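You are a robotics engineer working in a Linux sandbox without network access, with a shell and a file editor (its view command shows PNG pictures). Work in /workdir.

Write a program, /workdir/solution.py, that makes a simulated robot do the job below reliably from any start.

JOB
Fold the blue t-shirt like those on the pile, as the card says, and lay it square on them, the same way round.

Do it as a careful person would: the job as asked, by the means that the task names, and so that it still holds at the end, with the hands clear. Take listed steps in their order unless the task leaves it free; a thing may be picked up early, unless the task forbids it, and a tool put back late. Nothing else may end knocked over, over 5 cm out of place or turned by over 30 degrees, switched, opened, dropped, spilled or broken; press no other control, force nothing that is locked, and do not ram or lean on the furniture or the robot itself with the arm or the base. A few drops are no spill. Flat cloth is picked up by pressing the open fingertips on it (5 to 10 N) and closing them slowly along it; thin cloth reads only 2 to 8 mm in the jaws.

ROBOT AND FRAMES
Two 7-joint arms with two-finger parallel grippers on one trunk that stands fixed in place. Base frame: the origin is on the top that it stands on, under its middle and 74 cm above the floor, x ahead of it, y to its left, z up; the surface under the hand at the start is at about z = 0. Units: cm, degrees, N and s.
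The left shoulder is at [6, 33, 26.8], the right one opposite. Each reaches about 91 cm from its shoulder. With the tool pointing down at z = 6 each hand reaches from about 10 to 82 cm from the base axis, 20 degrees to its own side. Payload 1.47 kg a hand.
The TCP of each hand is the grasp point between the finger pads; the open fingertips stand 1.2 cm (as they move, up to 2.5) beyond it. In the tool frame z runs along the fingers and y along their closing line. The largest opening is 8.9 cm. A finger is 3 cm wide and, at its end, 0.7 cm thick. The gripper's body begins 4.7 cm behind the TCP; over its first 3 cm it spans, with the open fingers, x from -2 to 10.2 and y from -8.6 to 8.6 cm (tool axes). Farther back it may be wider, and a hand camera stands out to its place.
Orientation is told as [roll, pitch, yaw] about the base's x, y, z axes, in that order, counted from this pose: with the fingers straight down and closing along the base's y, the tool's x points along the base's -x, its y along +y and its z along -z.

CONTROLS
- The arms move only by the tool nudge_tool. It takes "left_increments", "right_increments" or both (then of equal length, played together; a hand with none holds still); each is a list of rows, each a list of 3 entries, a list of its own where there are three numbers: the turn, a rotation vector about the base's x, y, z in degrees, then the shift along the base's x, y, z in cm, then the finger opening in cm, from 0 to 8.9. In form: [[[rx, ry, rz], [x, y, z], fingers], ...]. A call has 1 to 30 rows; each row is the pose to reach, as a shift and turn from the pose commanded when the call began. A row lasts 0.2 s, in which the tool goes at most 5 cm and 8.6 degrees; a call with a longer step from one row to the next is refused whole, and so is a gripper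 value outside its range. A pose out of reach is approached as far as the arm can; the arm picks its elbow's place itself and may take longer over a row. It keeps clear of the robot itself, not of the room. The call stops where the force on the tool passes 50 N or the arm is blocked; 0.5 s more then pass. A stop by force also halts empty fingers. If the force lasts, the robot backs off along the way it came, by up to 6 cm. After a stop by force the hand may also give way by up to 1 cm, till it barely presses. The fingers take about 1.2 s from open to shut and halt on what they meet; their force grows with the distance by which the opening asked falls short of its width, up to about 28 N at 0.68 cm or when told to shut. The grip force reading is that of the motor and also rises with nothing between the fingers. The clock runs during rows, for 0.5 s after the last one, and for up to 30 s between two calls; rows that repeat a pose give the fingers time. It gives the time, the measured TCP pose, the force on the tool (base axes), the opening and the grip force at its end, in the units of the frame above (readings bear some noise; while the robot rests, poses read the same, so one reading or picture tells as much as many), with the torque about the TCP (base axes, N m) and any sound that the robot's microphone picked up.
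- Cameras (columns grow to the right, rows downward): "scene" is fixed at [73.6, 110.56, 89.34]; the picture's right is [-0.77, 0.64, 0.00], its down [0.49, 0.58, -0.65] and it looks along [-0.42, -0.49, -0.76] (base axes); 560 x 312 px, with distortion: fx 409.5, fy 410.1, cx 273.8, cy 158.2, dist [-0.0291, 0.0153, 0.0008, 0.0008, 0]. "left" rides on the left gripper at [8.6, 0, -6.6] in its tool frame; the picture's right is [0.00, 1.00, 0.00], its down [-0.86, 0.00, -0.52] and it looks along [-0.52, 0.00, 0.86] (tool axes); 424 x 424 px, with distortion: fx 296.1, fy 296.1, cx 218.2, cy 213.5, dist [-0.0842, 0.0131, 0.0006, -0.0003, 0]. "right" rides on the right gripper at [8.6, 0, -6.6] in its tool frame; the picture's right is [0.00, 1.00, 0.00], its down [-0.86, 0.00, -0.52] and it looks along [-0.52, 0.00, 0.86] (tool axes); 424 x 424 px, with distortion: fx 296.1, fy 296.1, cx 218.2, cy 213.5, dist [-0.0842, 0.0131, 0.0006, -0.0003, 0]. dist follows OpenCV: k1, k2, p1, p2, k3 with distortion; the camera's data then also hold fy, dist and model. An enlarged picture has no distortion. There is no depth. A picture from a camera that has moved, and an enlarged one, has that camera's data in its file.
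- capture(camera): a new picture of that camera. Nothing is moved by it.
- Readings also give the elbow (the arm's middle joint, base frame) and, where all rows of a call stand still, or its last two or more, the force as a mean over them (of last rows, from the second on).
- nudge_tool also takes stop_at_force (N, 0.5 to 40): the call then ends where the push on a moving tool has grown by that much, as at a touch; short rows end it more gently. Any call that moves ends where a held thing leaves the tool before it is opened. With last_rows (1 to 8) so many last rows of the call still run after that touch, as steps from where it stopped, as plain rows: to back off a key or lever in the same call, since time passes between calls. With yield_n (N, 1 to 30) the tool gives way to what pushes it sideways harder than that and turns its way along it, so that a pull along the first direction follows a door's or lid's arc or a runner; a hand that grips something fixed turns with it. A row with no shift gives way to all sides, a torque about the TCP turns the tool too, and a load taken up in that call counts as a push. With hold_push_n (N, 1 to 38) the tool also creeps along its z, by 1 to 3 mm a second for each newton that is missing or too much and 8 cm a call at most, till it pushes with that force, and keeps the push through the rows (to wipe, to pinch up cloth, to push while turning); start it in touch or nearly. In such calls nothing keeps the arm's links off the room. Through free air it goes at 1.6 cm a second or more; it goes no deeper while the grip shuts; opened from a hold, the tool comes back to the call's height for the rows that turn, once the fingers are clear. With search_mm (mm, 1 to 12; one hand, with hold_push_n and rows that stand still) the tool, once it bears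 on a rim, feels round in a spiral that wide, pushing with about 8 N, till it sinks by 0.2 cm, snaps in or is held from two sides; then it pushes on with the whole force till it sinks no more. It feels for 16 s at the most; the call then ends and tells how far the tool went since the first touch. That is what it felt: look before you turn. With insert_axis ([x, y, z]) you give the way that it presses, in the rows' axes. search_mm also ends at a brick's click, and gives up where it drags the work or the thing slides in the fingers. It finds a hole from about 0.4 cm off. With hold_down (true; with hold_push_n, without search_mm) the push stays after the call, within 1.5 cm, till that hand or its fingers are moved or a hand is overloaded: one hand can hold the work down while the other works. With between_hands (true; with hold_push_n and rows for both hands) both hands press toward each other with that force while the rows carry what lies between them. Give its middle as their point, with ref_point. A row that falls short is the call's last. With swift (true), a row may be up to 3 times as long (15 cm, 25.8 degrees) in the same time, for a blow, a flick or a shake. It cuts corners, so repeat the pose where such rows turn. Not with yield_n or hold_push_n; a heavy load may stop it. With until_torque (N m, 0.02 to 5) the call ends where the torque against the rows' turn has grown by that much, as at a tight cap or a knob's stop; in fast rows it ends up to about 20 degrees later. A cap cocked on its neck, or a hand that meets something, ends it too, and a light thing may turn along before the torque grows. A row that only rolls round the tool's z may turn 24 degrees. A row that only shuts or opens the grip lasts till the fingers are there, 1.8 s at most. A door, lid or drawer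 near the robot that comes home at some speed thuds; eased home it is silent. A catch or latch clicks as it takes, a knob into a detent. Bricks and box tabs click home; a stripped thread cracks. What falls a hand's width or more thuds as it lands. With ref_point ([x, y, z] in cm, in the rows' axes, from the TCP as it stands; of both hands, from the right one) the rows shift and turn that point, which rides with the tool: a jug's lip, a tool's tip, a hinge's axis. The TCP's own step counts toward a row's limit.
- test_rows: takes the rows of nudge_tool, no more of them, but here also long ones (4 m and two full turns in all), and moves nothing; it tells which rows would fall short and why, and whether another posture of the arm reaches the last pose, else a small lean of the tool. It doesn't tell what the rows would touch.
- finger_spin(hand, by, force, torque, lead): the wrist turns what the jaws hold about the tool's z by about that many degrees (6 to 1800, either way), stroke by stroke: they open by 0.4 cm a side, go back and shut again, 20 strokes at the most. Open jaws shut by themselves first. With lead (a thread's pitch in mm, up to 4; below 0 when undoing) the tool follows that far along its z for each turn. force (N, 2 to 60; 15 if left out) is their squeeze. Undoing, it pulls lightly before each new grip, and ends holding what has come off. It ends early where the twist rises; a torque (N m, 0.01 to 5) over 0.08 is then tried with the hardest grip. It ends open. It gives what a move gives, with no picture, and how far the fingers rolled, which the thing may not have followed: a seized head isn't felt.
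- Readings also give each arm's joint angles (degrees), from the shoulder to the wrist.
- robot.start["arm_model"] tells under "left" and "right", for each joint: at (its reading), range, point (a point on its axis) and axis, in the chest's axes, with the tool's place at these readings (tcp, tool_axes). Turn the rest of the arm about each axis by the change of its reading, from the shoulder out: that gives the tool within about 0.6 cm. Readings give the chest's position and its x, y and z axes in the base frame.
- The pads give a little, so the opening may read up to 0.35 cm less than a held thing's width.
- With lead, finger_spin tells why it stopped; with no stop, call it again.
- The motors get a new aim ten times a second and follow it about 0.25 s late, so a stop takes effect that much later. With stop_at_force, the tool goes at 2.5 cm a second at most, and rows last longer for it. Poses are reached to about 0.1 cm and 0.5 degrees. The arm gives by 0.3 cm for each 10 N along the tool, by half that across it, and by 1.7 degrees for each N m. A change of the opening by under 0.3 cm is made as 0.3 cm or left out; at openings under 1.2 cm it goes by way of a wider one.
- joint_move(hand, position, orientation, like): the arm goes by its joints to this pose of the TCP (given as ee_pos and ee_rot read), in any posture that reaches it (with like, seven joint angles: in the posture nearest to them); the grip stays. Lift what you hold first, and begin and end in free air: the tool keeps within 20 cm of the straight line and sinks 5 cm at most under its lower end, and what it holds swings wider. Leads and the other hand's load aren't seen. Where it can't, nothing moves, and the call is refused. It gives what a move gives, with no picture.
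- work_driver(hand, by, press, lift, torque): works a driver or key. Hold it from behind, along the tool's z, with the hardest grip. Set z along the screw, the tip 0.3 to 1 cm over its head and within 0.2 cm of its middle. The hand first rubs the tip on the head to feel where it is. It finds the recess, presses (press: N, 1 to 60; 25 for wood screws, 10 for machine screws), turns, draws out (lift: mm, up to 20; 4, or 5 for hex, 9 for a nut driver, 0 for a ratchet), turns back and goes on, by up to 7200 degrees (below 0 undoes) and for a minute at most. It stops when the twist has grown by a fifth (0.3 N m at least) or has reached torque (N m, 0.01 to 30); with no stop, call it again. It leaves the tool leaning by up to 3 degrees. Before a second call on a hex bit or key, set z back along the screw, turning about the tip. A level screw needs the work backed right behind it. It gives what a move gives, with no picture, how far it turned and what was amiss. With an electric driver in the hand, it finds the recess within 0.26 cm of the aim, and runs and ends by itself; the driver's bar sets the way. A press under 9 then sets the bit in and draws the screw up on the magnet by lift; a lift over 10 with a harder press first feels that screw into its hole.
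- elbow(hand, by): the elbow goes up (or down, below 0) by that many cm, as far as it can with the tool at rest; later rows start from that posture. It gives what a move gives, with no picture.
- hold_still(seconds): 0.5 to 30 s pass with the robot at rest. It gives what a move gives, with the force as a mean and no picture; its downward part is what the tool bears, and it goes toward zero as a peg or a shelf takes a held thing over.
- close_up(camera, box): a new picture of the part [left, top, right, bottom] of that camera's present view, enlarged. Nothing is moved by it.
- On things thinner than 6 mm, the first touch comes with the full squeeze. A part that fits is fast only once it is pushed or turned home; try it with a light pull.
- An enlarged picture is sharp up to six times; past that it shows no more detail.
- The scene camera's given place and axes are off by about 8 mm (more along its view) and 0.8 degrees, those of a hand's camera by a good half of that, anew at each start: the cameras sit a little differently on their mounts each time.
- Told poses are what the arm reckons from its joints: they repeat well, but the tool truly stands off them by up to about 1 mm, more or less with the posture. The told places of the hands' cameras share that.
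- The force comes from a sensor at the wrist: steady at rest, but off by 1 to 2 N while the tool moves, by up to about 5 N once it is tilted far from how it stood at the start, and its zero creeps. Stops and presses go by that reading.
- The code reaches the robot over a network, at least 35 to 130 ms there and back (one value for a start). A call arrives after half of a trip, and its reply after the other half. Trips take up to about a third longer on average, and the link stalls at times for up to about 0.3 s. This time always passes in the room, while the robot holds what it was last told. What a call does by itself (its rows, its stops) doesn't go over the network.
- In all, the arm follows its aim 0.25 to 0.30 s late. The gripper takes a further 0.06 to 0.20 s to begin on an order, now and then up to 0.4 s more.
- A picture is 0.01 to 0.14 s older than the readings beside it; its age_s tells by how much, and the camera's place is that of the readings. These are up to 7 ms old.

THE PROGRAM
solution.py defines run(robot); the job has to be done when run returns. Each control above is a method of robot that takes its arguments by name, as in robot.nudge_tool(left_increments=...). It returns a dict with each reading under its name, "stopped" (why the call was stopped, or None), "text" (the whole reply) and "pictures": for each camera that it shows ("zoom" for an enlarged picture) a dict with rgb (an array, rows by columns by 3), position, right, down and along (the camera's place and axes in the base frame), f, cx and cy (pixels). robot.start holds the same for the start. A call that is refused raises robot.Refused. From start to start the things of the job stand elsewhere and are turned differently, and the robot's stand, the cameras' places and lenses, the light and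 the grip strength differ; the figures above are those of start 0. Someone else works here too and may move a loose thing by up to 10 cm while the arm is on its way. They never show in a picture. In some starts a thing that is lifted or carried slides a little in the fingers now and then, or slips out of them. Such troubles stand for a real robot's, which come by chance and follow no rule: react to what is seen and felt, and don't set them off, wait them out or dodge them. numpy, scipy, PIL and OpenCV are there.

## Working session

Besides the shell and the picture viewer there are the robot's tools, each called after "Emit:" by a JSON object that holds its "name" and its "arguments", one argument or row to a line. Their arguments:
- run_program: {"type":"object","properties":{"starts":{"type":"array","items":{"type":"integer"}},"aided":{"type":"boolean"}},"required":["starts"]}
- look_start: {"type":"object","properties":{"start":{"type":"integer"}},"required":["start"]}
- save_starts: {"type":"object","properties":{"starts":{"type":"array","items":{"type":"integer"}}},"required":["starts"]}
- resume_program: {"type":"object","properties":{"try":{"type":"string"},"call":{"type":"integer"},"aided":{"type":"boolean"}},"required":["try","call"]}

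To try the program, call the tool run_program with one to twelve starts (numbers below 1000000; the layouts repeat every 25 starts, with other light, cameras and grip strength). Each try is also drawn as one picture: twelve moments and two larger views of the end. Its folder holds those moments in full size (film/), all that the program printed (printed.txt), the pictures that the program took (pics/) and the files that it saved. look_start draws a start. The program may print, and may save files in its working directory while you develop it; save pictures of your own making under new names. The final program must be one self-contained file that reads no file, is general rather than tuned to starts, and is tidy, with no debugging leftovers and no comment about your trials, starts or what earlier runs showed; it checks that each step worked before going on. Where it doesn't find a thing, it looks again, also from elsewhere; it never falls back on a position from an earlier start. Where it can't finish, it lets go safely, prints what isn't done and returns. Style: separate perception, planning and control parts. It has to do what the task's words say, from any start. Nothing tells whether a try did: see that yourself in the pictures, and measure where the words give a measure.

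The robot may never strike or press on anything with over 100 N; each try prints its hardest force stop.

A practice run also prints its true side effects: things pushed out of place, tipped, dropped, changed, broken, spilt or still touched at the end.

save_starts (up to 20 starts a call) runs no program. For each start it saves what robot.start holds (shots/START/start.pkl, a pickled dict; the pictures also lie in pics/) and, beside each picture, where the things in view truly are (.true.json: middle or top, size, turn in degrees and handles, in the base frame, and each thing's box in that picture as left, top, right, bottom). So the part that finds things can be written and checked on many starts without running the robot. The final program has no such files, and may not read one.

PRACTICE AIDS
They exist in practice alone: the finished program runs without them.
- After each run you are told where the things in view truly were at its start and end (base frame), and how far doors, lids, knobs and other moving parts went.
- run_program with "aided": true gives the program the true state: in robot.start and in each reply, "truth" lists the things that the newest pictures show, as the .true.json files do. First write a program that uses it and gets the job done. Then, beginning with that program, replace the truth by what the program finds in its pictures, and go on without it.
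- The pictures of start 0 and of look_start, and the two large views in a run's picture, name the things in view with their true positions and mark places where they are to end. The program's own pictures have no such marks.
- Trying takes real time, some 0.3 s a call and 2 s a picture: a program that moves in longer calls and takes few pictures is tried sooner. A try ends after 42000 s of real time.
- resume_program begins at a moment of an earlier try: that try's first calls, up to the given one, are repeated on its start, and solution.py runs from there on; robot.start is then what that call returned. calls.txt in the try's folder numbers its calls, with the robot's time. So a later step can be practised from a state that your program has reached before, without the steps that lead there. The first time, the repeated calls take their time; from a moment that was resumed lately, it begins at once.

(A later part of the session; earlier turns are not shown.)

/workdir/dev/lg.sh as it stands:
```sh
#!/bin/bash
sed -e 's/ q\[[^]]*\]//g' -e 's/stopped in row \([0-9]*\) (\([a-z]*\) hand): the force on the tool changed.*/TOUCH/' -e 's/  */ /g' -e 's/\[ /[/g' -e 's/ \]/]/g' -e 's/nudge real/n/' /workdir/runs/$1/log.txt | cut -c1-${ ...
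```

View /workdir/v/a.png

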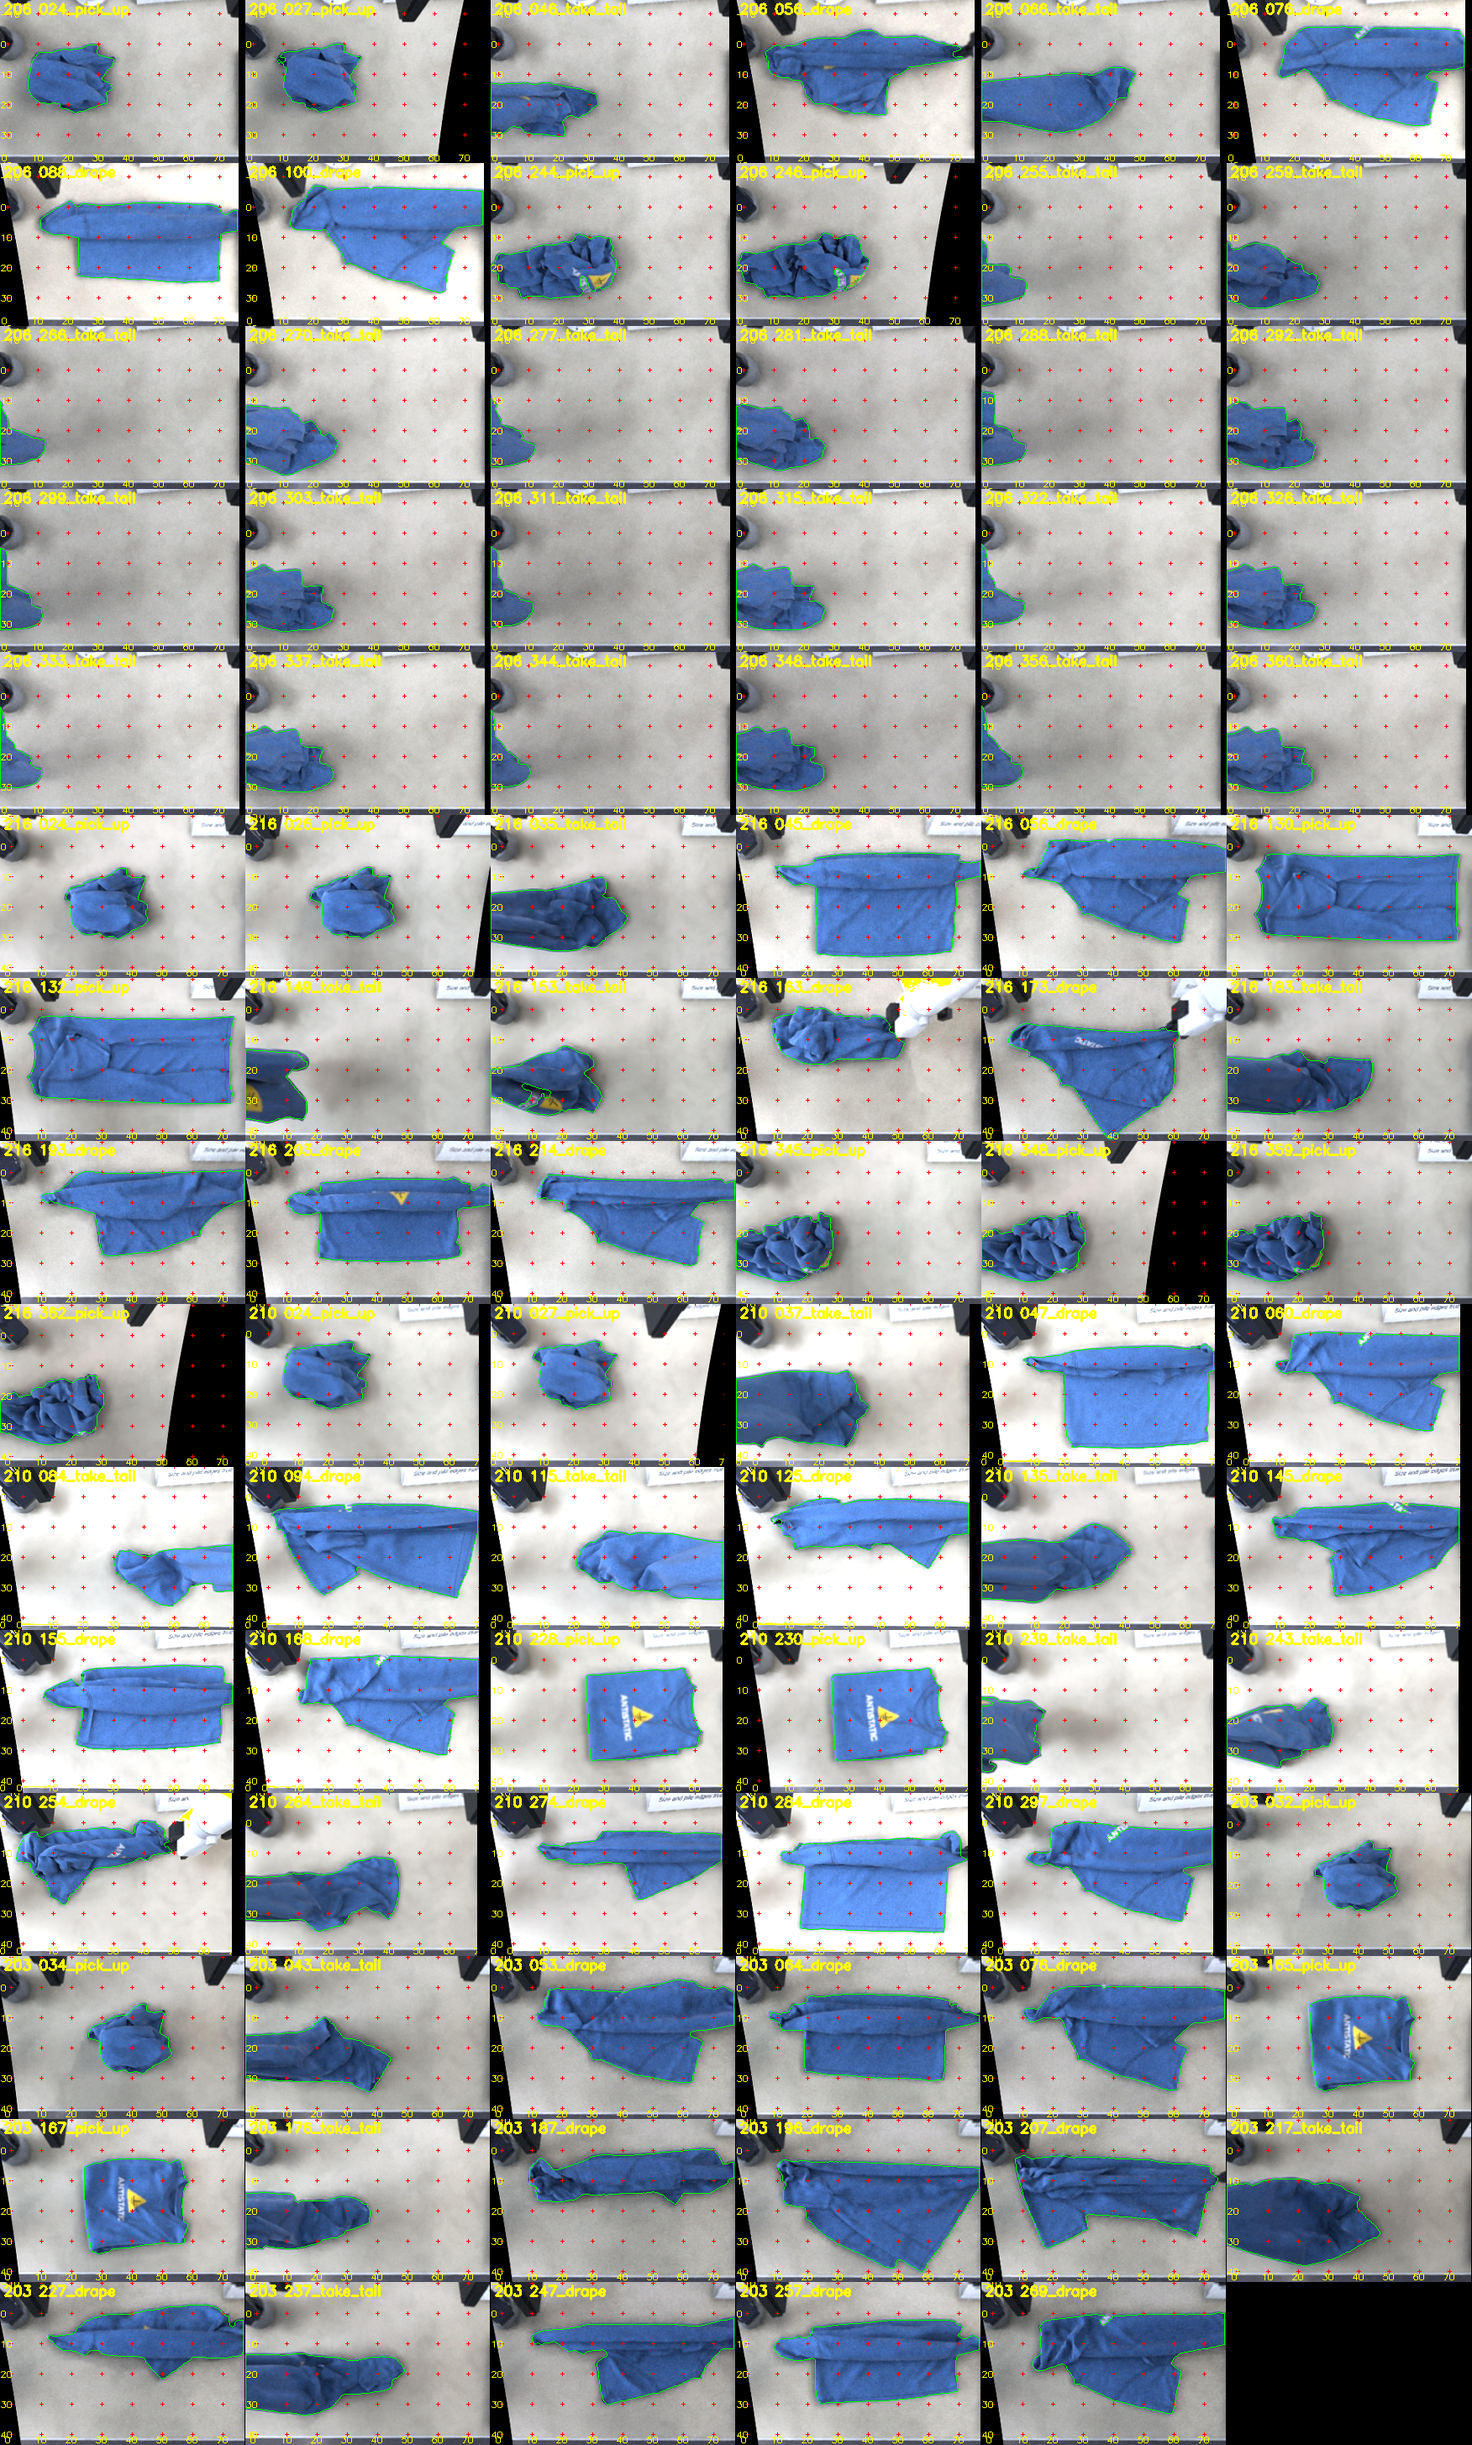

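```bash
cd /workdir; sed -n '/^#73 /,/^#112 /p' runs/036_start210/log.txt | cut -c1-250 | sed 's/the force on the tool changed.*//'; grep 'out of reach' runs/036_start210/log.txt runs/034_start60/log.txt | cut -c1-420; grep -h 'joint real.*| l \[2[01]\.[0-9] 4[5-7]\.[0-9] 5[56]' runs/03[3456]_*/log.txt | cut -c1-140 | head -20
```

```text
#73 nudge real 16 t=199.5 | l [34.8 67.2  0.3] F[-0.3 -0.3  1.9] o3.53 q[8, 52, 0, 72, 0, 55, 54] stopped in row 6 (left hand): 
#74 nudge real 30 t=201.4 | r [35.7  8.7  0.2] F[0.1 0.4 1.7] o3.49 q[14, -6, 15, 165, 4, 21, -20] stopped in row 6 (right hand): 
#75 nudge real 117 t=207.2 | l [34.9 67.2  0.3] F[-0.6 -0.8  3.5] o0.47 q[8, 52, 0, 72, 0, 54, 54] | r [35.7  8.7  0.2] F[-0.1  0.3  4.4] o0.5 q[14, -6, 15, 165, 5, 21, -21] 
#76 nudge real 52 t=210.1 | l [30.7 67.  43.8] F[ 0.1 -0.2  0.3] o0.43 q[7, 22, -1, 55, 0, 84, 51] | r [31.6  8.5 43.8] F[-0.1  0.2 -1.1] o0.43 q[19, -31, 10, 105, 5, 105, -16] 
>> spread (58.5)
#77 nudge real 36 t=212.6 | l [45.4 70.9 56. ] F[1.1 2.  1.2] o0.43 q[11, 26, 0, 54, 0, 40, 56] | r [45.3 12.5 56. ] F[ 0.2  0.6 -0.6] o0.43 q[14, 0, 1, 54, 0, 124, -29] 
#78 nudge real 27 t=214.6 | l [45.4 73.5 55.8] F[ 1.6  2.9 -0.1] o0.43 q[10, 27, -1, 55, 0, 35, 54] | r [45.4 10.  56. ] F[ 0.3 -0.1 -0.2] o0.0 q[13, -2, 0, 54, 0, 127, -31] stopped in row 7 (left hand): 
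!! spread Trouble('the shirt slipped out while it was spread')
!! turn_over Trouble('the shirt slipped out while it was spread')
!! open_out Trouble('the shirt slipped out while it was spread')
!! attempt Trouble('the shirt slipped out while it was spread')
>> attempt ()
>> pick_up ()
#79 nudge real 36 t=217.4 | r [ 58.4 -18.   34.9] F[-0.1  0.2 -0.1] o8.89 q[-7, -35, -23, 121, -13, 92, -27] 
>> take_tail (left)
#80 nudge real 42 t=220.3 | l [33.9 49.8 55.9] F[ 0.3  0.8 -0.4] o0.4 q[20, 10, 2, 53, 0, 88, 67] 
#81 nudge real 93 t=226.4 | l [25.4 56.  48. ] F[-0.1 -0.1 -0.3] o0.32 q[12, 13, -1, 55, 0, 102, 57] | r [ 58.4 -18.   35.1] F[-0.1  0.2 -0.1] o8.89 q[-7, -35, -23, 121, -13, 92, -27] 
#82 nudge real 43 t=229.8 | r [21.4 24.7 52. ] F[ 0.3  0.1 -0.5] o8.89 q[-37, -32, 64, 72, 16, 101, 78] 
#83 joint real 30 t=232.2 | r [21.5 24.7 52. ] F[ 0.5 -0.4  0.6] o8.89 q[42, -3, 23, 72, -20, 102, 104] 
#84 pic right
  = tail_end <[17.9 32.2] -154.5 126>
>> pinch (r:Aim([19.6 33.   0. ] y115))
#85 nudge real 67 t=237.2 | r [19.6 33.   2.2] F[ 0.1 -0.1  0.9] o3.96 q[42, 26, 12, 114, -8, 39, -11] 
#86 nudge real 28 t=238.7 | r [19.7 33.2  1.4] F[-0.3 -0.1  2.5] o3.96 q[42, 27, 11, 114, -9, 38, -10] stopped in row 5 (right hand): 
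#87 nudge real 126 t=244.5 | r [19.6 33.1  1.2] F[ 0.3 -0.   3.5] o0.25 q[41, 27, 12, 114, -8, 38, -11] 
>> open_out ()
>> take_by_side ()
>> spread ()
#88 nudge real 61 t=249.1 | l [45.3 67.9 56. ] F[1.4 2.  0.7] o0.25 q[13, 24, -1, 53, 0, 46, 57] | r [45.4 15.5 55.8] F[ 0.3  0.3 -0.5] o0.25 q[19, 0, -1, 55, 0, 119, -27] 
#89 nudge real 33 t=252.2 | l [45.4 73.  56. ] F[1.6 0.3 0.6] o0.25 q[10, 26, -1, 56, 1, 34, 53] | r [45.4 10.4 55.9] F[ 0.2  2.  -0.8] o0.25 q[17, -1, -3, 54, 0, 126, -31] stopped in row 13 (right hand): 
  = spread 62.6
>> drape (62.6 32)
#90 nudge real 84 t=258.2 | l [ 9.2 68.8  8.9] F[ 0.1 -1.   0.1] o0.22 q[-3, 13, -7, 120, 2, 45, 32] | r [9.3 7.6 3.2] F[-0.1  0.6  0.4] o0.25 q[18, -15, 64, 157, 26, 32, 15] 
#91 nudge real 33 t=259.9 | r [ 9.2  5.6 15. ] F[ 0.3 -0.3 -0.6] o2.52 q[33, -40, 44, 151, 30, 62, 10] 
#92 nudge real 75 t=264.5 | r [21.3 24.7 52. ] F[-0.1 -0.1  0. ] o8.86 q[-28, -23, 67, 73, 5, 99, 86] 
#93 joint real 36 t=266.8 | r [21.4 24.7 52. ] F[ 0.3 -0.  -0.1] o8.86 q[43, -3, 22, 72, -20, 103, 103] 
#94 pic right
  = find_sleeve <[19.8 25. ] 47.6 >
  drape reach 25 <[33.4 62.2] 31.3 102> hem False L True R False
>> regrip ( 32)
#95 nudge real 23 t=268.4 | l [ 9.2 68.8 20.9] F[-0.2 -0.8 -0.1] o2.52 q[-3, 5, -8, 110, 0, 64, 33] 
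>> pinch (l:Aim([31.8 61.2  0. ] y121) r:Aim([6.  3.1 0. ] y152))
#96 nudge real 13 t=274.2 | l [31.8 61.2  2.2] F[-0.3 -0.6  0.1] o4.0 q[13, 39, -3, 92, 2, 48, 85] | r [6.1 3.1 4.7] F[ 0.1 -0.1  0. ] o3.96 q[83, -12, 2, 160, 12, 33, -31]  right hand out of reach, approached as far as the arm can: row 25 (row 25: t
#97 nudge real 29 t=276.1 | l [31.8 61.2  0.3] F[-0.1 -0.7  1.3] o4.03 q[13, 40, -3, 93, 2, 45, 86] stopped in row 7 (left hand): 
#98 nudge real 11 t=276.9 | r [6.1 3.1 4.7] F[ 0.1 -0.2  0. ] o3.96 q[83, -12, 2, 160, 12, 33, -31]  right hand out of reach, approached as far as the arm can: row 1 (row 1: the arm would meet the robot's body; short by 0.5 cm and 0.0 degrees)
#99 nudge real 25 t=278.4 | l [31.8 61.3  0.2] F[-1.1 -1.4  3.8] o0.29 q[13, 40, -3, 93, 2, 46, 86] | r [6.1 3.1 4.7] F[-0.1 -0.1 -0.1] o0.0 q[83, -12, 2, 160, 12, 33, -31] 
#100 nudge real 22 t=279.7 | r [6.  3.1 4.9] F[ 0.   0.1 -0.2] o4.0 q[83, -13, 2, 160, 11, 34, -30] 
#101 nudge real 14 t=280.5 | r [6.2 3.3 4.7] F[-0.1 -0.2  0.1] o4.0 q[83, -13, 2, 160, 11, 33, -31]  right hand out of reach, approached as far as the arm can: row 1 (row 1: the arm would meet the robot's body; short by 1.0 cm and 1.0 degrees)
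#102 nudge real 13 t=281.3 | r [6.2 3.3 4.8] F[ 0.1 -0.4  0.2] o4.0 q[83, -13, 2, 160, 11, 33, -31]  right hand out of reach, approached as far as the arm can: row 1 (row 1: the arm would meet the robot's body; short by 0.5 cm and 0.0 degrees)
#103 nudge real 25 t=282.8 | r [6.2 3.3 4.7] F[ 0.1 -0.4 -0.1] o0.0 q[83, -12, 2, 159, 10, 34, -30] 
#104 nudge real 21 t=284.1 | r [6.1 3.3 5. ] F[-0.1  0.  -0.2] o4.0 q[83, -13, 2, 160, 11, 34, -31] 
#105 nudge real 13 t=284.9 | r [6.4 3.8 4.7] F[ 0.1 -0.2  0.1] o4.0 q[82, -12, 2, 160, 10, 33, -30]  right hand out of reach, approached as far as the arm can: row 1 (row 1: the arm would meet the robot's body; short by 1.4 cm and 2.0 degrees)
#106 nudge real 14 t=285.7 | r [6.4 3.8 4.7] F[-0.  -0.3  0.2] o4.0 q[82, -12, 2, 160, 10, 33, -30]  right hand out of reach, approached as far as the arm can: row 1 (row 1: the arm would meet the robot's body; short by 0.5 cm and 0.0 degrees)
#107 nudge real 27 t=287.2 | r [6.4 3.8 4.7] F[-0.  -0.3  0.1] o0.0 q[82, -12, 2, 160, 10, 33, -30] 
#108 nudge real 21 t=288.5 | r [6.5 3.8 5.1] F[-0.  -0.4  0. ] o4.0 q[82, -13, 3, 159, 9, 34, -29] 
!! pinch Trouble('the fingers get no hold of the cloth')
!! regrip Trouble('the fingers get no hold of the cloth')
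!! take_by_side Trouble('the fingers get no hold of the cloth')
!! open_out Trouble('the fingers get no hold of the cloth')
!! attempt Trouble('the fingers get no hold of the cloth')
>> attempt ()
>> pick_up ()
#109 nudge real 124 t=295.7 | r [ 58.4 -17.9  35.1] F[-0.  -0.4  0. ] o8.89 q[38, -56, -41, 118, -35, 107, 0] 
>> take_tail (left)
#110 nudge real 37 t=297.8 | l [27.1 43.6 21.8] F[-0.3 -0.6  0. ] o0.25 q[25, 2, 0, 111, 0, 65, 101] 
#111 nudge real 118 t=305.2 | l [23.3 35.2 70.2] F[0.4 1.9 0. ] o0.25 q[27, -8, 4, 53, 1, 95, 79] | r [ 58.4 -18.   34.9] F[-0.  -0.3  0. ] o8.89 q[37, -57, -41, 118, -35, 106, 0] 
#112 nudge real 33 t=307.7 | l [25.4 56.1 48.1] F[-0.1 -0.4 -0.4] o0.25 q[15, 13, -4, 54, 1, 103, 57] | r [ 58.4 -17.9  34.9] F[-0.3 -0.3  0. ] o8.89 q[37, -57, -41, 118, -35, 106, 0] 
runs/036_start210/log.txt:#96 nudge real 13 t=274.2 | l [31.8 61.2  2.2] F[-0.3 -0.6  0.1] o4.0 q[13, 39, -3, 92, 2, 48, 85] | r [6.1 3.1 4.7] F[ 0.1 -0.1  0. ] o3.96 q[83, -12, 2, 160, 12, 33, -31]  right hand out of reach, approached as far as the arm can: row 25 (row 25: the arm would meet the robot's body; short by 2.5 cm and 0.0 degrees)
runs/036_start210/log.txt:#98 nudge real 11 t=276.9 | r [6.1 3.1 4.7] F[ 0.1 -0.2  0. ] o3.96 q[83, -12, 2, 160, 12, 33, -31]  right hand out of reach, approached as far as the arm can: row 1 (row 1: the arm would meet the robot's body; short by 0.5 cm and 0.0 degrees)
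runs/036_start210/log.txt:#101 nudge real 14 t=280.5 | r [6.2 3.3 4.7] F[-0.1 -0.2  0.1] o4.0 q[83, -13, 2, 160, 11, 33, -31]  right hand out of reach, approached as far as the arm can: row 1 (row 1: the arm would meet the robot's body; short by 1.0 cm and 1.0 degrees)
runs/036_start210/log.txt:#102 nudge real 13 t=281.3 | r [6.2 3.3 4.8] F[ 0.1 -0.4  0.2] o4.0 q[83, -13, 2, 160, 11, 33, -31]  right hand out of reach, approached as far as the arm can: row 1 (row 1: the arm would meet the robot's body; short by 0.5 cm and 0.0 degrees)
runs/036_start210/log.txt:#105 nudge real 13 t=284.9 | r [6.4 3.8 4.7] F[ 0.1 -0.2  0.1] o4.0 q[82, -12, 2, 160, 10, 33, -30]  right hand out of reach, approached as far as the arm can: row 1 (row 1: the arm would meet the robot's body; short by 1.4 cm and 2.0 degrees)
runs/036_start210/log.txt:#106 nudge real 14 t=285.7 | r [6.4 3.8 4.7] F[-0.  -0.3  0.2] o4.0 q[82, -12, 2, 160, 10, 33, -30]  right hand out of reach, approached as far as the arm can: row 1 (row 1: the arm would meet the robot's body; short by 0.5 cm and 0.0 degrees)
runs/034_start60/log.txt:#32 nudge real 93 t=70.6 | r [19.7 12.3 72.6] F[ 0.1  0.1 -1.5] o0.23 q[30, -4, 21, 28, 6, 120, -71]  right hand out of reach, approached as far as the arm can: row 23 (row 23: the arm is stretched; short by 0.8 cm and 3.0 degrees)
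#23 joint real 1 t=48.1 | l [20.8 46.4 56. ] F[ 0.5  0.5 -0.2] o8.87 q[46, 0, -38, 59, 17, 108, -29] 
#10 joint real 1 t=20.2 | l [21.2 46.5 55.9] F[-0.1  0.4 -0.1] o8.89 q[-19, 0, 28, 59, 16, 108, -28] 
#24 joint real 1 t=50.5 | l [21.3 46.5 56. ] F[ 0.2  0.1 -0.1] o8.89 q[47, 0, -39, 59, 17, 108, -28] 
#246 joint real 1 t=702.3 | l [20.2 46.5 56. ] F[0.6 1.1 1. ] o8.87 q[-17, 0, 25, 60, 17, 108, -29] 
#35 joint real 51 t=78.9 | l [20.9 46.5 56. ] F[-0.8 -0.3 -0.4] o8.88 q[34, 0, -26, 59, 17, 109, -29] 
#66 joint real 1 t=187.3 | l [21.2 46.5 56. ] F[-0.3  0.4 -0.4] o8.88 q[-22, 1, 32, 58, 16, 108, -28] 
#66 joint real 1 t=195.2 | l [20.8 46.5 56. ] F[-0.3  0.1 -0.3] o8.88 q[-28, 0, 38, 59, 16, 108, -28] 
```

```bash
cd /workdir; ls; wc -l src/*.py; cat src/a_base.py
```

```text
dev
keep
pics
runs
shots
solution.py
src
src_v2
src_v3
src_v4
src_v5
src_v6
src_v7
src_v8
src_v9
start0
v
  260 src/a_base.py
  265 src/b_sight.py
  330 src/c_plan.py
  176 src/d_control.py
  495 src/e_job.py
 1526 total
import numpy as np
import cv2
from scipy import ndimage, optimize
from scipy.spatial.transform import Rotation

HANDS = ("left", "right")
UP = np.array([0.0, 0.0, 1.0])
PILE_TOP = 3.9
PILE_HALF = np.array([18.3, 14.3])
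PRINT_ON_PILE = np.array([2.1, -0.3])

# The open shirt: x across it from its middle line, y from the collar to the hem.
SHOULDER = np.array([13.7, 3.1])
SLEEVE_TIP = np.array([36.7, 15.0])
HEM_CORNER = np.array([23.7, 67.5])
SHOULDER_LINE = np.array([[0, 1.8], [4.0, 1.4], [7.7, 0.0], [10.0, 1.8], SHOULDER, [22.0, 5.9], SLEEVE_TIP])
PRINT_DEPTH = 19.0
SHOULDER_GRIP = np.array([15.0, 5.6])
FOLD_HALF = 14.2
FOLD_GRIP = 15.2
CORNER_OVERREACH = 6.5
STRIP_WIDTH = 27.3
FOLD_LENGTH = 35.2
FOLD_LOSS = 7.5
FOLDED_SIZE = np.array([36.0, 29.0])

WIDE = 8.9
ATTEMPTS = 12
TIME_LIMIT = 2000.0
BED_LENGTH = 84.0
LOADING_GAP = 35.5
MAST_ROOM = 13.5
TAIL_DRAG = np.array([3.0, -30.0])
DRAPE_INSET = 34.0


class Trouble(Exception):
    """A step did not work."""


class TimeUp(Exception):
    """The job has taken too long to try again."""


def unit(v):
    v = np.asarray(v, float)
    return v / (np.linalg.norm(v) + 1e-9)


def distance(a, b):
    return float(np.linalg.norm(np.asarray(a) - b))


def excess(amount):
    return max(0.0, float(amount))


def heading(degrees):
    return np.array([np.cos(np.radians(degrees)), np.sin(np.radians(degrees))])


def bearing(v):
    return float(np.degrees(np.arctan2(v[1], v[0])))


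def wrap(degrees, period=360.0):
    return (degrees + period / 2) % period - period / 2


def at(xy, z):
    return np.array([xy[0], xy[1], z], float)


def spin(degrees):
    return Rotation.from_euler("z", degrees, degrees=True)


class Placement:
    """A place and a turn in the table's plane."""

    def __init__(self, origin, angle):
        self.origin = np.asarray(origin, float)
        self.angle = float(angle)
        self.axes = np.array([heading(angle), heading(angle + 90)])

    def outer(self, points):
        return np.asarray(points, float) @ self.axes + self.origin

    def inner(self, points):
        return (np.asarray(points, float) - self.origin) @ self.axes.T

    def turned(self, degrees):
        return Placement(self.origin, self.angle + degrees)

    def toward(self, goal, share):
        return Placement(self.origin + share * (goal.origin - self.origin),
                         self.angle + share * wrap(goal.angle - self.angle))


# ---------------------------------------------------------------- perception

def balanced(rgb):
    """The picture without its colour cast, so that the pale table top comes out grey."""
    light = rgb.sum(-1)
    pale = np.median(rgb[light >= np.percentile(light, 70)], axis=0) + 1
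    return np.ascontiguousarray(rgb * pale.mean() / pale)


class Picture:
    """A camera picture with its geometry, turned into the working frame.

    The bias is how far the camera sees things shifted, toward the picture's top and left."""

    def __init__(self, data, to_frame, bias=(0.0, 0.0)):
        self.rgb = balanced(np.asarray(data["rgb"], np.float32))
        self.position = to_frame.apply(np.array(data["position"], float))
        self.axes = to_frame.apply(np.array([data["right"], data["down"], data["along"]], float))
        self.position -= spin(bearing(self.axes[0]) + 90).apply(at(bias, 0))
        self.focal = np.array([data["f"], data.get("fy", data["f"])], float)
        self.centre = np.array([data["cx"], data["cy"]], float)
        self.dist = np.array(data.get("dist", np.zeros(5)), float)

    def project(self, points):
        seen = (np.asarray(points, float) - self.position) @ self.axes.T
        depth = np.maximum(seen[..., 2], 1e-3)
        x, y = seen[..., 0] / depth, seen[..., 1] / depth
        r2 = np.minimum(x * x + y * y, 2.0)
        k1, k2, p1, p2, k3 = self.dist
        gain = 1 + r2 * (k1 + r2 * (k2 + r2 * k3))
        bent = np.stack([x * gain + 2 * p1 * x * y + p2 * (r2 + 2 * x * x),
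                         y * gain + p1 * (r2 + 2 * y * y) + 2 * p2 * x * y], -1)
        return np.where((r2 < 2.0)[..., None], bent * self.focal + self.centre, -1e4)

    def colours(self, points):
        """Colours at a grid of points; black where the picture does not show them."""
        pixels = self.project(points).astype(np.float32)
        return cv2.remap(self.rgb, pixels[..., 0], pixels[..., 1], cv2.INTER_LINEAR)


def lattice(x_range, y_range, step):
    xs, ys = np.arange(*x_range, step), np.arange(*y_range, step)
    return np.stack(np.meshgrid(xs, ys, indexing="ij"), -1)


def raised(xy, z):
    return np.concatenate([xy, np.broadcast_to(z, xy.shape[:-1])[..., None]], -1)


def blueness(rgb):
    return (rgb[..., 2] - rgb[..., 0]) / (rgb[..., 2] + rgb[..., 0] + 12.0)


def is_blue(rgb):
    return blueness(rgb) > 0.215


def is_yellow(rgb):
    return (blueness(rgb) < -0.25) & (rgb[..., 1] > 0.65 * rgb[..., 0])


def is_printed(rgb, cloth):
    """Where the colours are paler than those of the plain cloth."""
    plain = np.median(rgb[cloth], axis=0)
    return (blueness(rgb) < 0.68 * blueness(plain)) & (rgb[..., 0] > 1.15 * plain[0])


def robust_line(t, values, tolerance=0.4, steepest=0.3):
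    """Slope, offset and inlier count of the line that most of the samples lie on."""
    t, values = np.asarray(t, float), np.asarray(values, float)
    if len(t) < 8:
        return 0.0, 0.0, 0
    picks = np.linspace(0, len(t) - 1, min(len(t), 16)).astype(int)
    best = np.zeros(len(t), bool)
    for i in picks:
        for j in picks[picks > i]:
            slope = (values[j] - values[i]) / (t[j] - t[i] + 1e-9)
            near = abs(values - values[i] - slope * (t - t[i])) < tolerance
            if abs(slope) < steepest and near.sum() > best.sum():
                best = near
    if best.sum() < 4:
        return 0.0, 0.0, 0
    slope, offset = np.polyfit(t[best], values[best], 1)
    return slope, offset, int(best.sum())


def find_prints(rgb, xy, step):
    """Chest prints in a top view: origin on the yellow sign, x toward the lettering under it."""
    blue = is_blue(rgb)
    labels, count = ndimage.label(ndimage.binary_closing(is_yellow(rgb), iterations=2))
    prints = []
    for index in range(1, count + 1):
        sign = labels == index
        if not 12 < sign.sum() * step ** 2 < 45:
            continue
        middle = xy[sign].mean(0)
        radii = np.linalg.norm(xy - middle, axis=-1)
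        ring = (radii > 5) & (radii < 10)
        if blue[ring].mean() < 0.6:
            continue
        letters = xy[is_printed(rgb, ring & blue) & (radii < 10.5) & ~ndimage.binary_dilation(sign, iterations=3)]
        lines = [(abs(Placement(middle, angle).inner(letters) - [4.7, 0]) < [2.0, 9.0]).all(1)
                 for angle in range(0, 360, 5)]
        letters = letters[max(lines, key=np.sum)]
        if len(letters) * step ** 2 < 8:
            continue
        normal = np.linalg.eigh(np.cov(letters.T))[1][:, 0]
        prints.append(Placement(middle, bearing(normal * np.sign(normal @ (letters.mean(0) - middle)))))
    return prints


def side_of(picture, frame, outward, span, reach, height):
    """Turn and distance of a straight side of something blue, going outward from the frame's origin."""
    side = frame.turned(outward)
    grid = lattice(reach, span, 0.15)
    rgb = picture.colours(raised(side.outer(grid), height))
    bare = ~is_blue(rgb)
    first = bare.argmax(0)
    good = bare.any(0) & (first > 0)
    slope, offset, count = robust_line(grid[0, good, 1], grid[first[good], 0, 0], 0.3)
    return -np.degrees(np.arctan(slope)), offset, count / grid.shape[1]


def find_pile(picture, near=None):
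    """The top shirt of the pile: origin in its middle, x from the collar to the fold."""
    xy = lattice((-20, 110), (-70, 110), 0.3) if near is None else near + lattice((-30, 30), (-50, 50), 0.3)
    for mark in sorted(find_prints(picture.colours(raised(xy, PILE_TOP)), xy, 0.3), key=lambda m: -m.origin[1]):
        rough = Placement(mark.outer(-PRINT_ON_PILE), mark.angle)
        sides = [side_of(picture, rough, 90, (-14, 10), (10, 19), PILE_TOP),
                 side_of(picture, rough, -90, (-10, 14), (10, 19), PILE_TOP),
                 side_of(picture, rough, 0, (-11, 11), (13, 22), PILE_TOP)]
        turns = [turn for turn, _, share in sides if share > 0.5]
        if len(turns) >= 2:
            mark = Placement(mark.origin, mark.angle + np.mean(turns))
            return Placement(mark.outer(-PRINT_ON_PILE), mark.angle)
    return None


def find_edge(picture, frame, reach, span):
    """Where the pale table top ends in the frame's x direction: origin on that edge, x pointing off the table."""
    grid = lattice(reach, span, 0.25)
    rgb = picture.colours(raised(frame.outer(grid), 0.0))
    shown = ndimage.binary_erosion(rgb.sum(-1) > 0, iterations=9, border_value=1)
    rgb = cv2.GaussianBlur(rgb, (0, 0), 1.0)
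    light = rgb.sum(-1)
    usable = shown[4:-4] & (blueness(rgb[:-8]) < 0.14) & (blueness(rgb[8:]) < 0.28)
    drop = np.where(usable, (light[:-8] - light[8:]) / (light[:-8] + light[8:] + 1), 0) > 0.18
    steep = np.where(drop & (np.cumsum(np.cumsum(drop, 0) > 0, 0) < 10), light[3:-5] - light[5:-3], 0)
    good = steep.max(0) > 0
    slope, offset, count = robust_line(grid[0, good, 1], grid[steep.argmax(0)[good] + 4, 0, 0])
    if count < 50:
        return None
    return Placement(frame.outer([offset, 0]), frame.angle - np.degrees(np.arctan(slope)))


def free_run(picture, frame, reach):
    """How far the bare table top is seen to go on in the frame's x direction."""
    grid = lattice(reach, (-10, 10), 0.5)
    light = np.median(picture.colours(raised(frame.outer(grid), 0.0)).sum(-1), axis=1)
    beyond = np.append(light[:-1] < 0.78 * light[:4].mean(), True)
    return grid[beyond.argmax(), 0, 0]
```

```bash
cd /workdir; cat src/b_sight.py
```

```text
def disc(radius):
    return cv2.getStructuringElement(cv2.MORPH_ELLIPSE, (2 * radius + 1, 2 * radius + 1))


class TopView:
    """What a picture shows of a stretch of the table, as seen from straight above."""

    STEP = 0.25

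    def __init__(self, picture, edge, stretch, height):
        self.xy = lattice((edge - 52, edge + 2), stretch, self.STEP)
        self.rgb = picture.colours(raised(self.xy, height))

    def cloth(self):
        """The largest blue thing."""
        blue = is_blue(self.rgb)
        if blue.any():
            blue = ndimage.binary_opening(blue & (self.rgb[..., 2] > 0.4 * np.median(self.rgb[blue, 2])), disc(1))
        labels, count = ndimage.label(ndimage.binary_closing(blue | is_yellow(self.rgb), disc(2)))
        sizes = np.bincount(labels.ravel())[1:]
        if count == 0 or sizes.max() * self.STEP ** 2 < 100:
            raise Trouble("the shirt is not in view")
        return Outline(self, ndimage.binary_fill_holes(labels == 1 + sizes.argmax()))


class Outline:
    """The shape of the shirt on the table."""

    def __init__(self, view, mask):
        self.view, self.mask = view, mask
        self.points = view.xy[mask]
        self.rim = view.xy[mask & ~ndimage.binary_erosion(mask)]
        self.depths = view.STEP * (ndimage.distance_transform_edt(mask) - ndimage.distance_transform_edt(~mask))

    def shows_print(self):
        """Whether any of the chest print shows; a folded sleeve may cover most of it."""
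        return (is_printed(self.view.rgb, self.mask) & (self.depths > 3)).sum() * self.view.STEP ** 2 > 2.5

    def chest_print(self):
        for mark in find_prints(self.view.rgb, self.view.xy, self.view.STEP):
            if self.depth([mark.origin])[0] > 5:
                return mark
        raise Trouble("the folded shirt does not show its front")

    def depth(self, points):
        """How far points lie inside the outline; below zero outside."""
        index = (np.asarray(points, float) - self.view.xy[0, 0]) / self.view.STEP
        return ndimage.map_coordinates(self.depths, np.moveaxis(index, -1, 0), order=1, mode="nearest")

    def inward(self, xy):
        """The way from that spot into the cloth."""
        nearest = np.argsort(np.linalg.norm(self.points - xy, axis=1))[:1200]
        return unit(self.points[nearest].mean(0) - xy)

    def corners(self, radius=4.5):
        """Points of the outline that stick out."""
        contours = cv2.findContours(self.mask.astype(np.uint8), cv2.RETR_EXTERNAL, cv2.CHAIN_APPROX_NONE)[0]
        columns, rows = max(contours, key=len)[:, 0].T
        window = disc(int(radius / self.view.STEP)).astype(np.float32)
        fills = cv2.filter2D(self.mask.astype(np.float32), -1, window / window.sum(),
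                             borderType=cv2.BORDER_CONSTANT)[rows, columns]
        found = []
        for index in np.argsort(fills):
            point = self.view.xy[rows[index], columns[index]]
            if found and fills[index] > 0.42:
                break
            if all(np.linalg.norm(point - other.origin) > radius for other in found):
                behind = self.points[np.linalg.norm(self.points - point, axis=1) < radius].mean(0)
                found.append(Corner(point, bearing(point - behind), 360 * fills[index]))
        return found

    def reach(self, frame, outward, span):
        """For lines side by side, how far the shirt reaches from the frame's origin in that direction."""
        grid = lattice((-10, 80), span, 0.25)
        inside = self.depth(frame.turned(outward).outer(grid)) > 0
        return grid[0, :, 1], np.where(inside, grid[..., 0], grid[0, 0, 0]).max(0)

    def extent(self, frame, outward, line):
        return float(np.median(self.reach(frame, outward, (line - 1, line + 1))[1]))

    def side(self, frame, outward, span):
        """The straight side in that direction: origin on it, x pointing away from the shirt."""
        slope, offset, count = robust_line(*self.reach(frame, outward, span), tolerance=0.8)
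        if count == 0:
            raise Trouble("the shirt has no straight side there")
        looking = frame.turned(outward)
        return Placement(looking.outer([offset, 0]), looking.angle - np.degrees(np.arctan(slope)))


class Corner(Placement):
    """A corner of the shirt's outline, with x pointing outward; its width is an angle."""

    def __init__(self, origin, angle, width):
        super().__init__(origin, angle)
        self.width = width


def along(line, spacing=1.0):
    lengths = np.concatenate([[0], np.cumsum(np.linalg.norm(np.diff(line, axis=0), axis=1))])
    steps = np.arange(0, lengths[-1], spacing)
    return np.stack([np.interp(steps, lengths, line[:, 0]), np.interp(steps, lengths, line[:, 1])], -1)


def find_hem(outline, beyond):
    """The two corners of a straight side as long as the hem that lies along the table, past that x."""
    corners = [corner for corner in outline.corners() if corner.origin[0] > beyond]
    pairs = [(a, b) for a in corners for b in corners
             if 38.5 < distance(a.origin, b.origin) < 52 and abs(bearing(b.origin - a.origin) - 90) < 25
             and abs(outline.depth(along(np.array([a.origin, b.origin])))).max() < 3.5]
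    return min(pairs, key=lambda pair: pair[0].width + pair[1].width, default=None)


def find_sleeve(outline, tip, side):
    """Place of the shirt if that corner is a sleeve's tip, with the shoulder and the collar lying flat behind it.

    The side is 1 for a sleeve that points to the left along the table, and -1 for one that points to the right."""
    line = SHOULDER_LINE[1:] * [side, 1]
    seam = (SLEEVE_TIP - SHOULDER) * [side, 1]
    ring = tip + np.linalg.norm(seam) * heading(-side * np.arange(75.0, 135.0, 0.5)).T
    turn = Placement([0, 0], bearing(tip - ring[(outline.depth(ring) > 0).argmax()]) - bearing(seam))
    shirt = Placement(tip - turn.outer(line[-1]), turn.angle)
    return shirt if abs(outline.depth(shirt.outer(along(line)))).max() < 2.5 else None


def find_collar(outline, guess, widths):
    """Place of the shirt by its collar and shoulders, which show that far to either side, and the worst miss."""
    marks = np.concatenate([along(SHOULDER_LINE)[:0:-1] * [-1, 1], along(SHOULDER_LINE)])
    marks = marks[(marks[:, 0] > widths[0]) & (marks[:, 0] < widths[1])]

    def best_at(angle, origins):
        misses = abs(outline.depth(origins[:, None] + Placement([0, 0], angle).outer(marks)))
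        costs = np.minimum(misses, 1.5).mean(1)
        return costs.min(), Placement(origins[costs.argmin()], angle), misses[costs.argmin()].max()

    for reach, turn in ((10.0, 16.0), (1.0, 2.0)):
        origins = guess.origin + lattice((-reach, reach), (-reach, reach), reach / 16).reshape(-1, 2)
        _, guess, miss = min((best_at(guess.angle + offset, origins) for offset in np.linspace(-turn, turn, 17)),
                             key=lambda found: found[0])
    return guess, float(miss)


def find_sleeve_tip(outline, shirt, edge):
    """How far out and down the outer sleeve's tip lies. If it overhangs the edge, its width there tells how far."""
    points = shirt.inner(outline.points)
    points = points[points[:, 1] < 24]
    reach = points[:, 0].max()
    cap = points[points[:, 0] > reach - 3.0, 1]
    overhangs = shirt.outer([reach, cap.mean()])[0] > edge + 0.5
    return reach + overhangs * np.clip(np.ptp(cap) / 2 - 3.0, 0, 3), cap.mean()


def sideways_shift(before, after, strip, stretch):
    """How far that stretch of the strip has moved across between two pictures of a fixed camera; 0 if it is hidden."""
    grid = lattice((-24, 24), stretch, 0.2)
    half = len(grid) // 2

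    def sides(picture):
        bare = ~ndimage.binary_closing(is_blue(picture.colours(raised(strip.outer(grid), 0.7))), np.ones((9, 1)))
        return 0.2 * np.array([-bare[half::-1].argmax(0), bare[half:].argmax(0)])

    first, second = sides(before), sides(after)
    inner, outer = second - first
    shown = (abs(outer - inner) < 2.2) & (abs(first[1] - first[0] - 2 * FOLD_HALF) < 4)
    return float(np.median((inner + outer)[shown]) / 2) if shown.mean() > 0.2 else 0.0


class Drape:
    """What shows of the shirt after the hands have laid it down from that far apart, on the line at that x."""

    def __init__(self, outline, line, span):
        corners = outline.corners()
        self.lowest = max(corners, key=lambda corner: corner.origin[0] - 0.1 * corner.width)
        self.dropped = min(corners, key=lambda corner: corner.origin[1] + 2 * excess(corner.origin[0] - line - 10))
        self.reach = self.lowest.origin[0] - line
        self.hem = self.left_sleeve = self.right_sleeve = None
        if self.reach > 13:
            self.right_sleeve = find_sleeve(outline, self.lowest.origin, -1)
        if self.reach > 13 and span > 52:
            self.hem = find_hem(outline, line + 10)
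            self.left_sleeve = find_sleeve(outline, self.lowest.origin, 1)


class OpenShirt(Placement):
    """The shirt with its inner side folded in: origin in the middle of the collar, y toward the middle of the hem."""

    def __init__(self, outline, bed):
        self.outline = outline
        self.collar, self.miss = find_collar(outline, bed, (-11, 18))
        self.hem = outline.side(bed, 90, (-16, 4))
        outwardness = bed.inner(outline.points).sum(1)
        self.corner = outline.points[outwardness > outwardness.max() - 0.5].mean(0)
        super().__init__(self.collar.origin, bearing(self.corner - self.collar.origin) - bearing(HEM_CORNER))
        self.skew = distance(self.inner(self.corner), HEM_CORNER)

    def lies_true(self):
        """Whether the hem's corner and all of the inner fold lie where they should."""
        inner = [self.outline.extent(self, 180, -down) for down in range(8, 62, 4)]
        return self.skew < 4 and FOLD_HALF - 2 < min(inner) and max(inner) < FOLD_HALF + 1.6


class Strip(Placement):
    """The shirt with both sides folded in: origin in the middle of the collar, y toward the middle of the hem."""

    def __init__(self, outline, bed):
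        self.outline = outline
        self.collar, self.miss = find_collar(outline, bed, (-10, 9))
        down = bed.inner(outline.points)[:, 1]
        self.hem = outline.points[abs(down - down.max() + 8) < 3].mean(0)
        super().__init__(self.collar.origin, bearing(self.hem - self.collar.origin) - 90)

    def sides(self, downs):
        """How far the inner and the outer side lie from the middle line, that far down from the collar."""
        return np.array([[self.outline.extent(self, 180, -down), self.outline.extent(self, 0, down)] for down in downs])


class Parcel(Placement):
    """The folded shirt: origin in its middle, x from the collar to the fold."""

    def __init__(self, outline):
        mark = outline.chest_print()

        def box(frame):
            return np.percentile(frame.inner(outline.rim), [0.5, 99.5], axis=0)

        def misfit(frame):
            return np.percentile(abs(frame.inner(outline.rim)[:, None] - box(frame)).min((1, 2)), 65)

        frame = min((mark.turned(turn) for turn in np.arange(-10, 10, 0.5)), key=misfit)
        low, high = box(frame)
        super().__init__(frame.outer((low + high) / 2), frame.angle)
        self.size = high - low
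        self.outline = outline
        self.mark = Placement(self.inner(mark.origin), mark.angle - self.angle)

    def shows_collar(self):
        """Whether both points of the collar lie as far from the chest print as on a flat shirt."""
        chest = Placement(self.outer(self.mark.origin), self.angle + self.mark.angle)
        return min(self.outline.reach(chest, 180, span)[1].max() for span in ((-9, -5), (5, 9))) > PRINT_DEPTH - 2.5

    def bulge(self):
        """By how much any part sticks out beyond the general line of its side, or the hem from under the shoulders."""
        reaches = [self.outline.reach(self, outward, (-half, half))[1]
                   for outward, half in ((0, 12), (90, 14), (-90, 14))]
        bulges = [np.percentile(reach, 96) - np.median(reach) for reach in reaches]
        for side in (1, -1):
            shoulder, *hem = [self.outline.extent(self, 90 * side, side * (self.size[0] / 2 - down))
                              for down in (4.6, 10, 12)]
            bulges.append(max(hem) - shoulder)
        return max(bulges)

    def placed_on(self, pile, stack):
        """Where it lies in the outline of the stack, which it makes up together with that of the pile."""
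        mark = stack.chest_print()
        turn = Placement([0, 0], mark.angle - self.mark.angle)
        guess = np.array([*(mark.origin - turn.outer(self.mark.origin)), turn.angle])

        def misses(change):
            pose = guess + change
            own = self.outline.depth(self.outer(Placement(pose[:2], pose[2]).inner(stack.rim)))
            return np.append(np.maximum(own, pile.depth(stack.rim)), change * [2.0, 2.0, 0.5])

        pose = guess + optimize.least_squares(misses, np.zeros(3), loss="soft_l1").x
        return Placement(pose[:2], pose[2])
```

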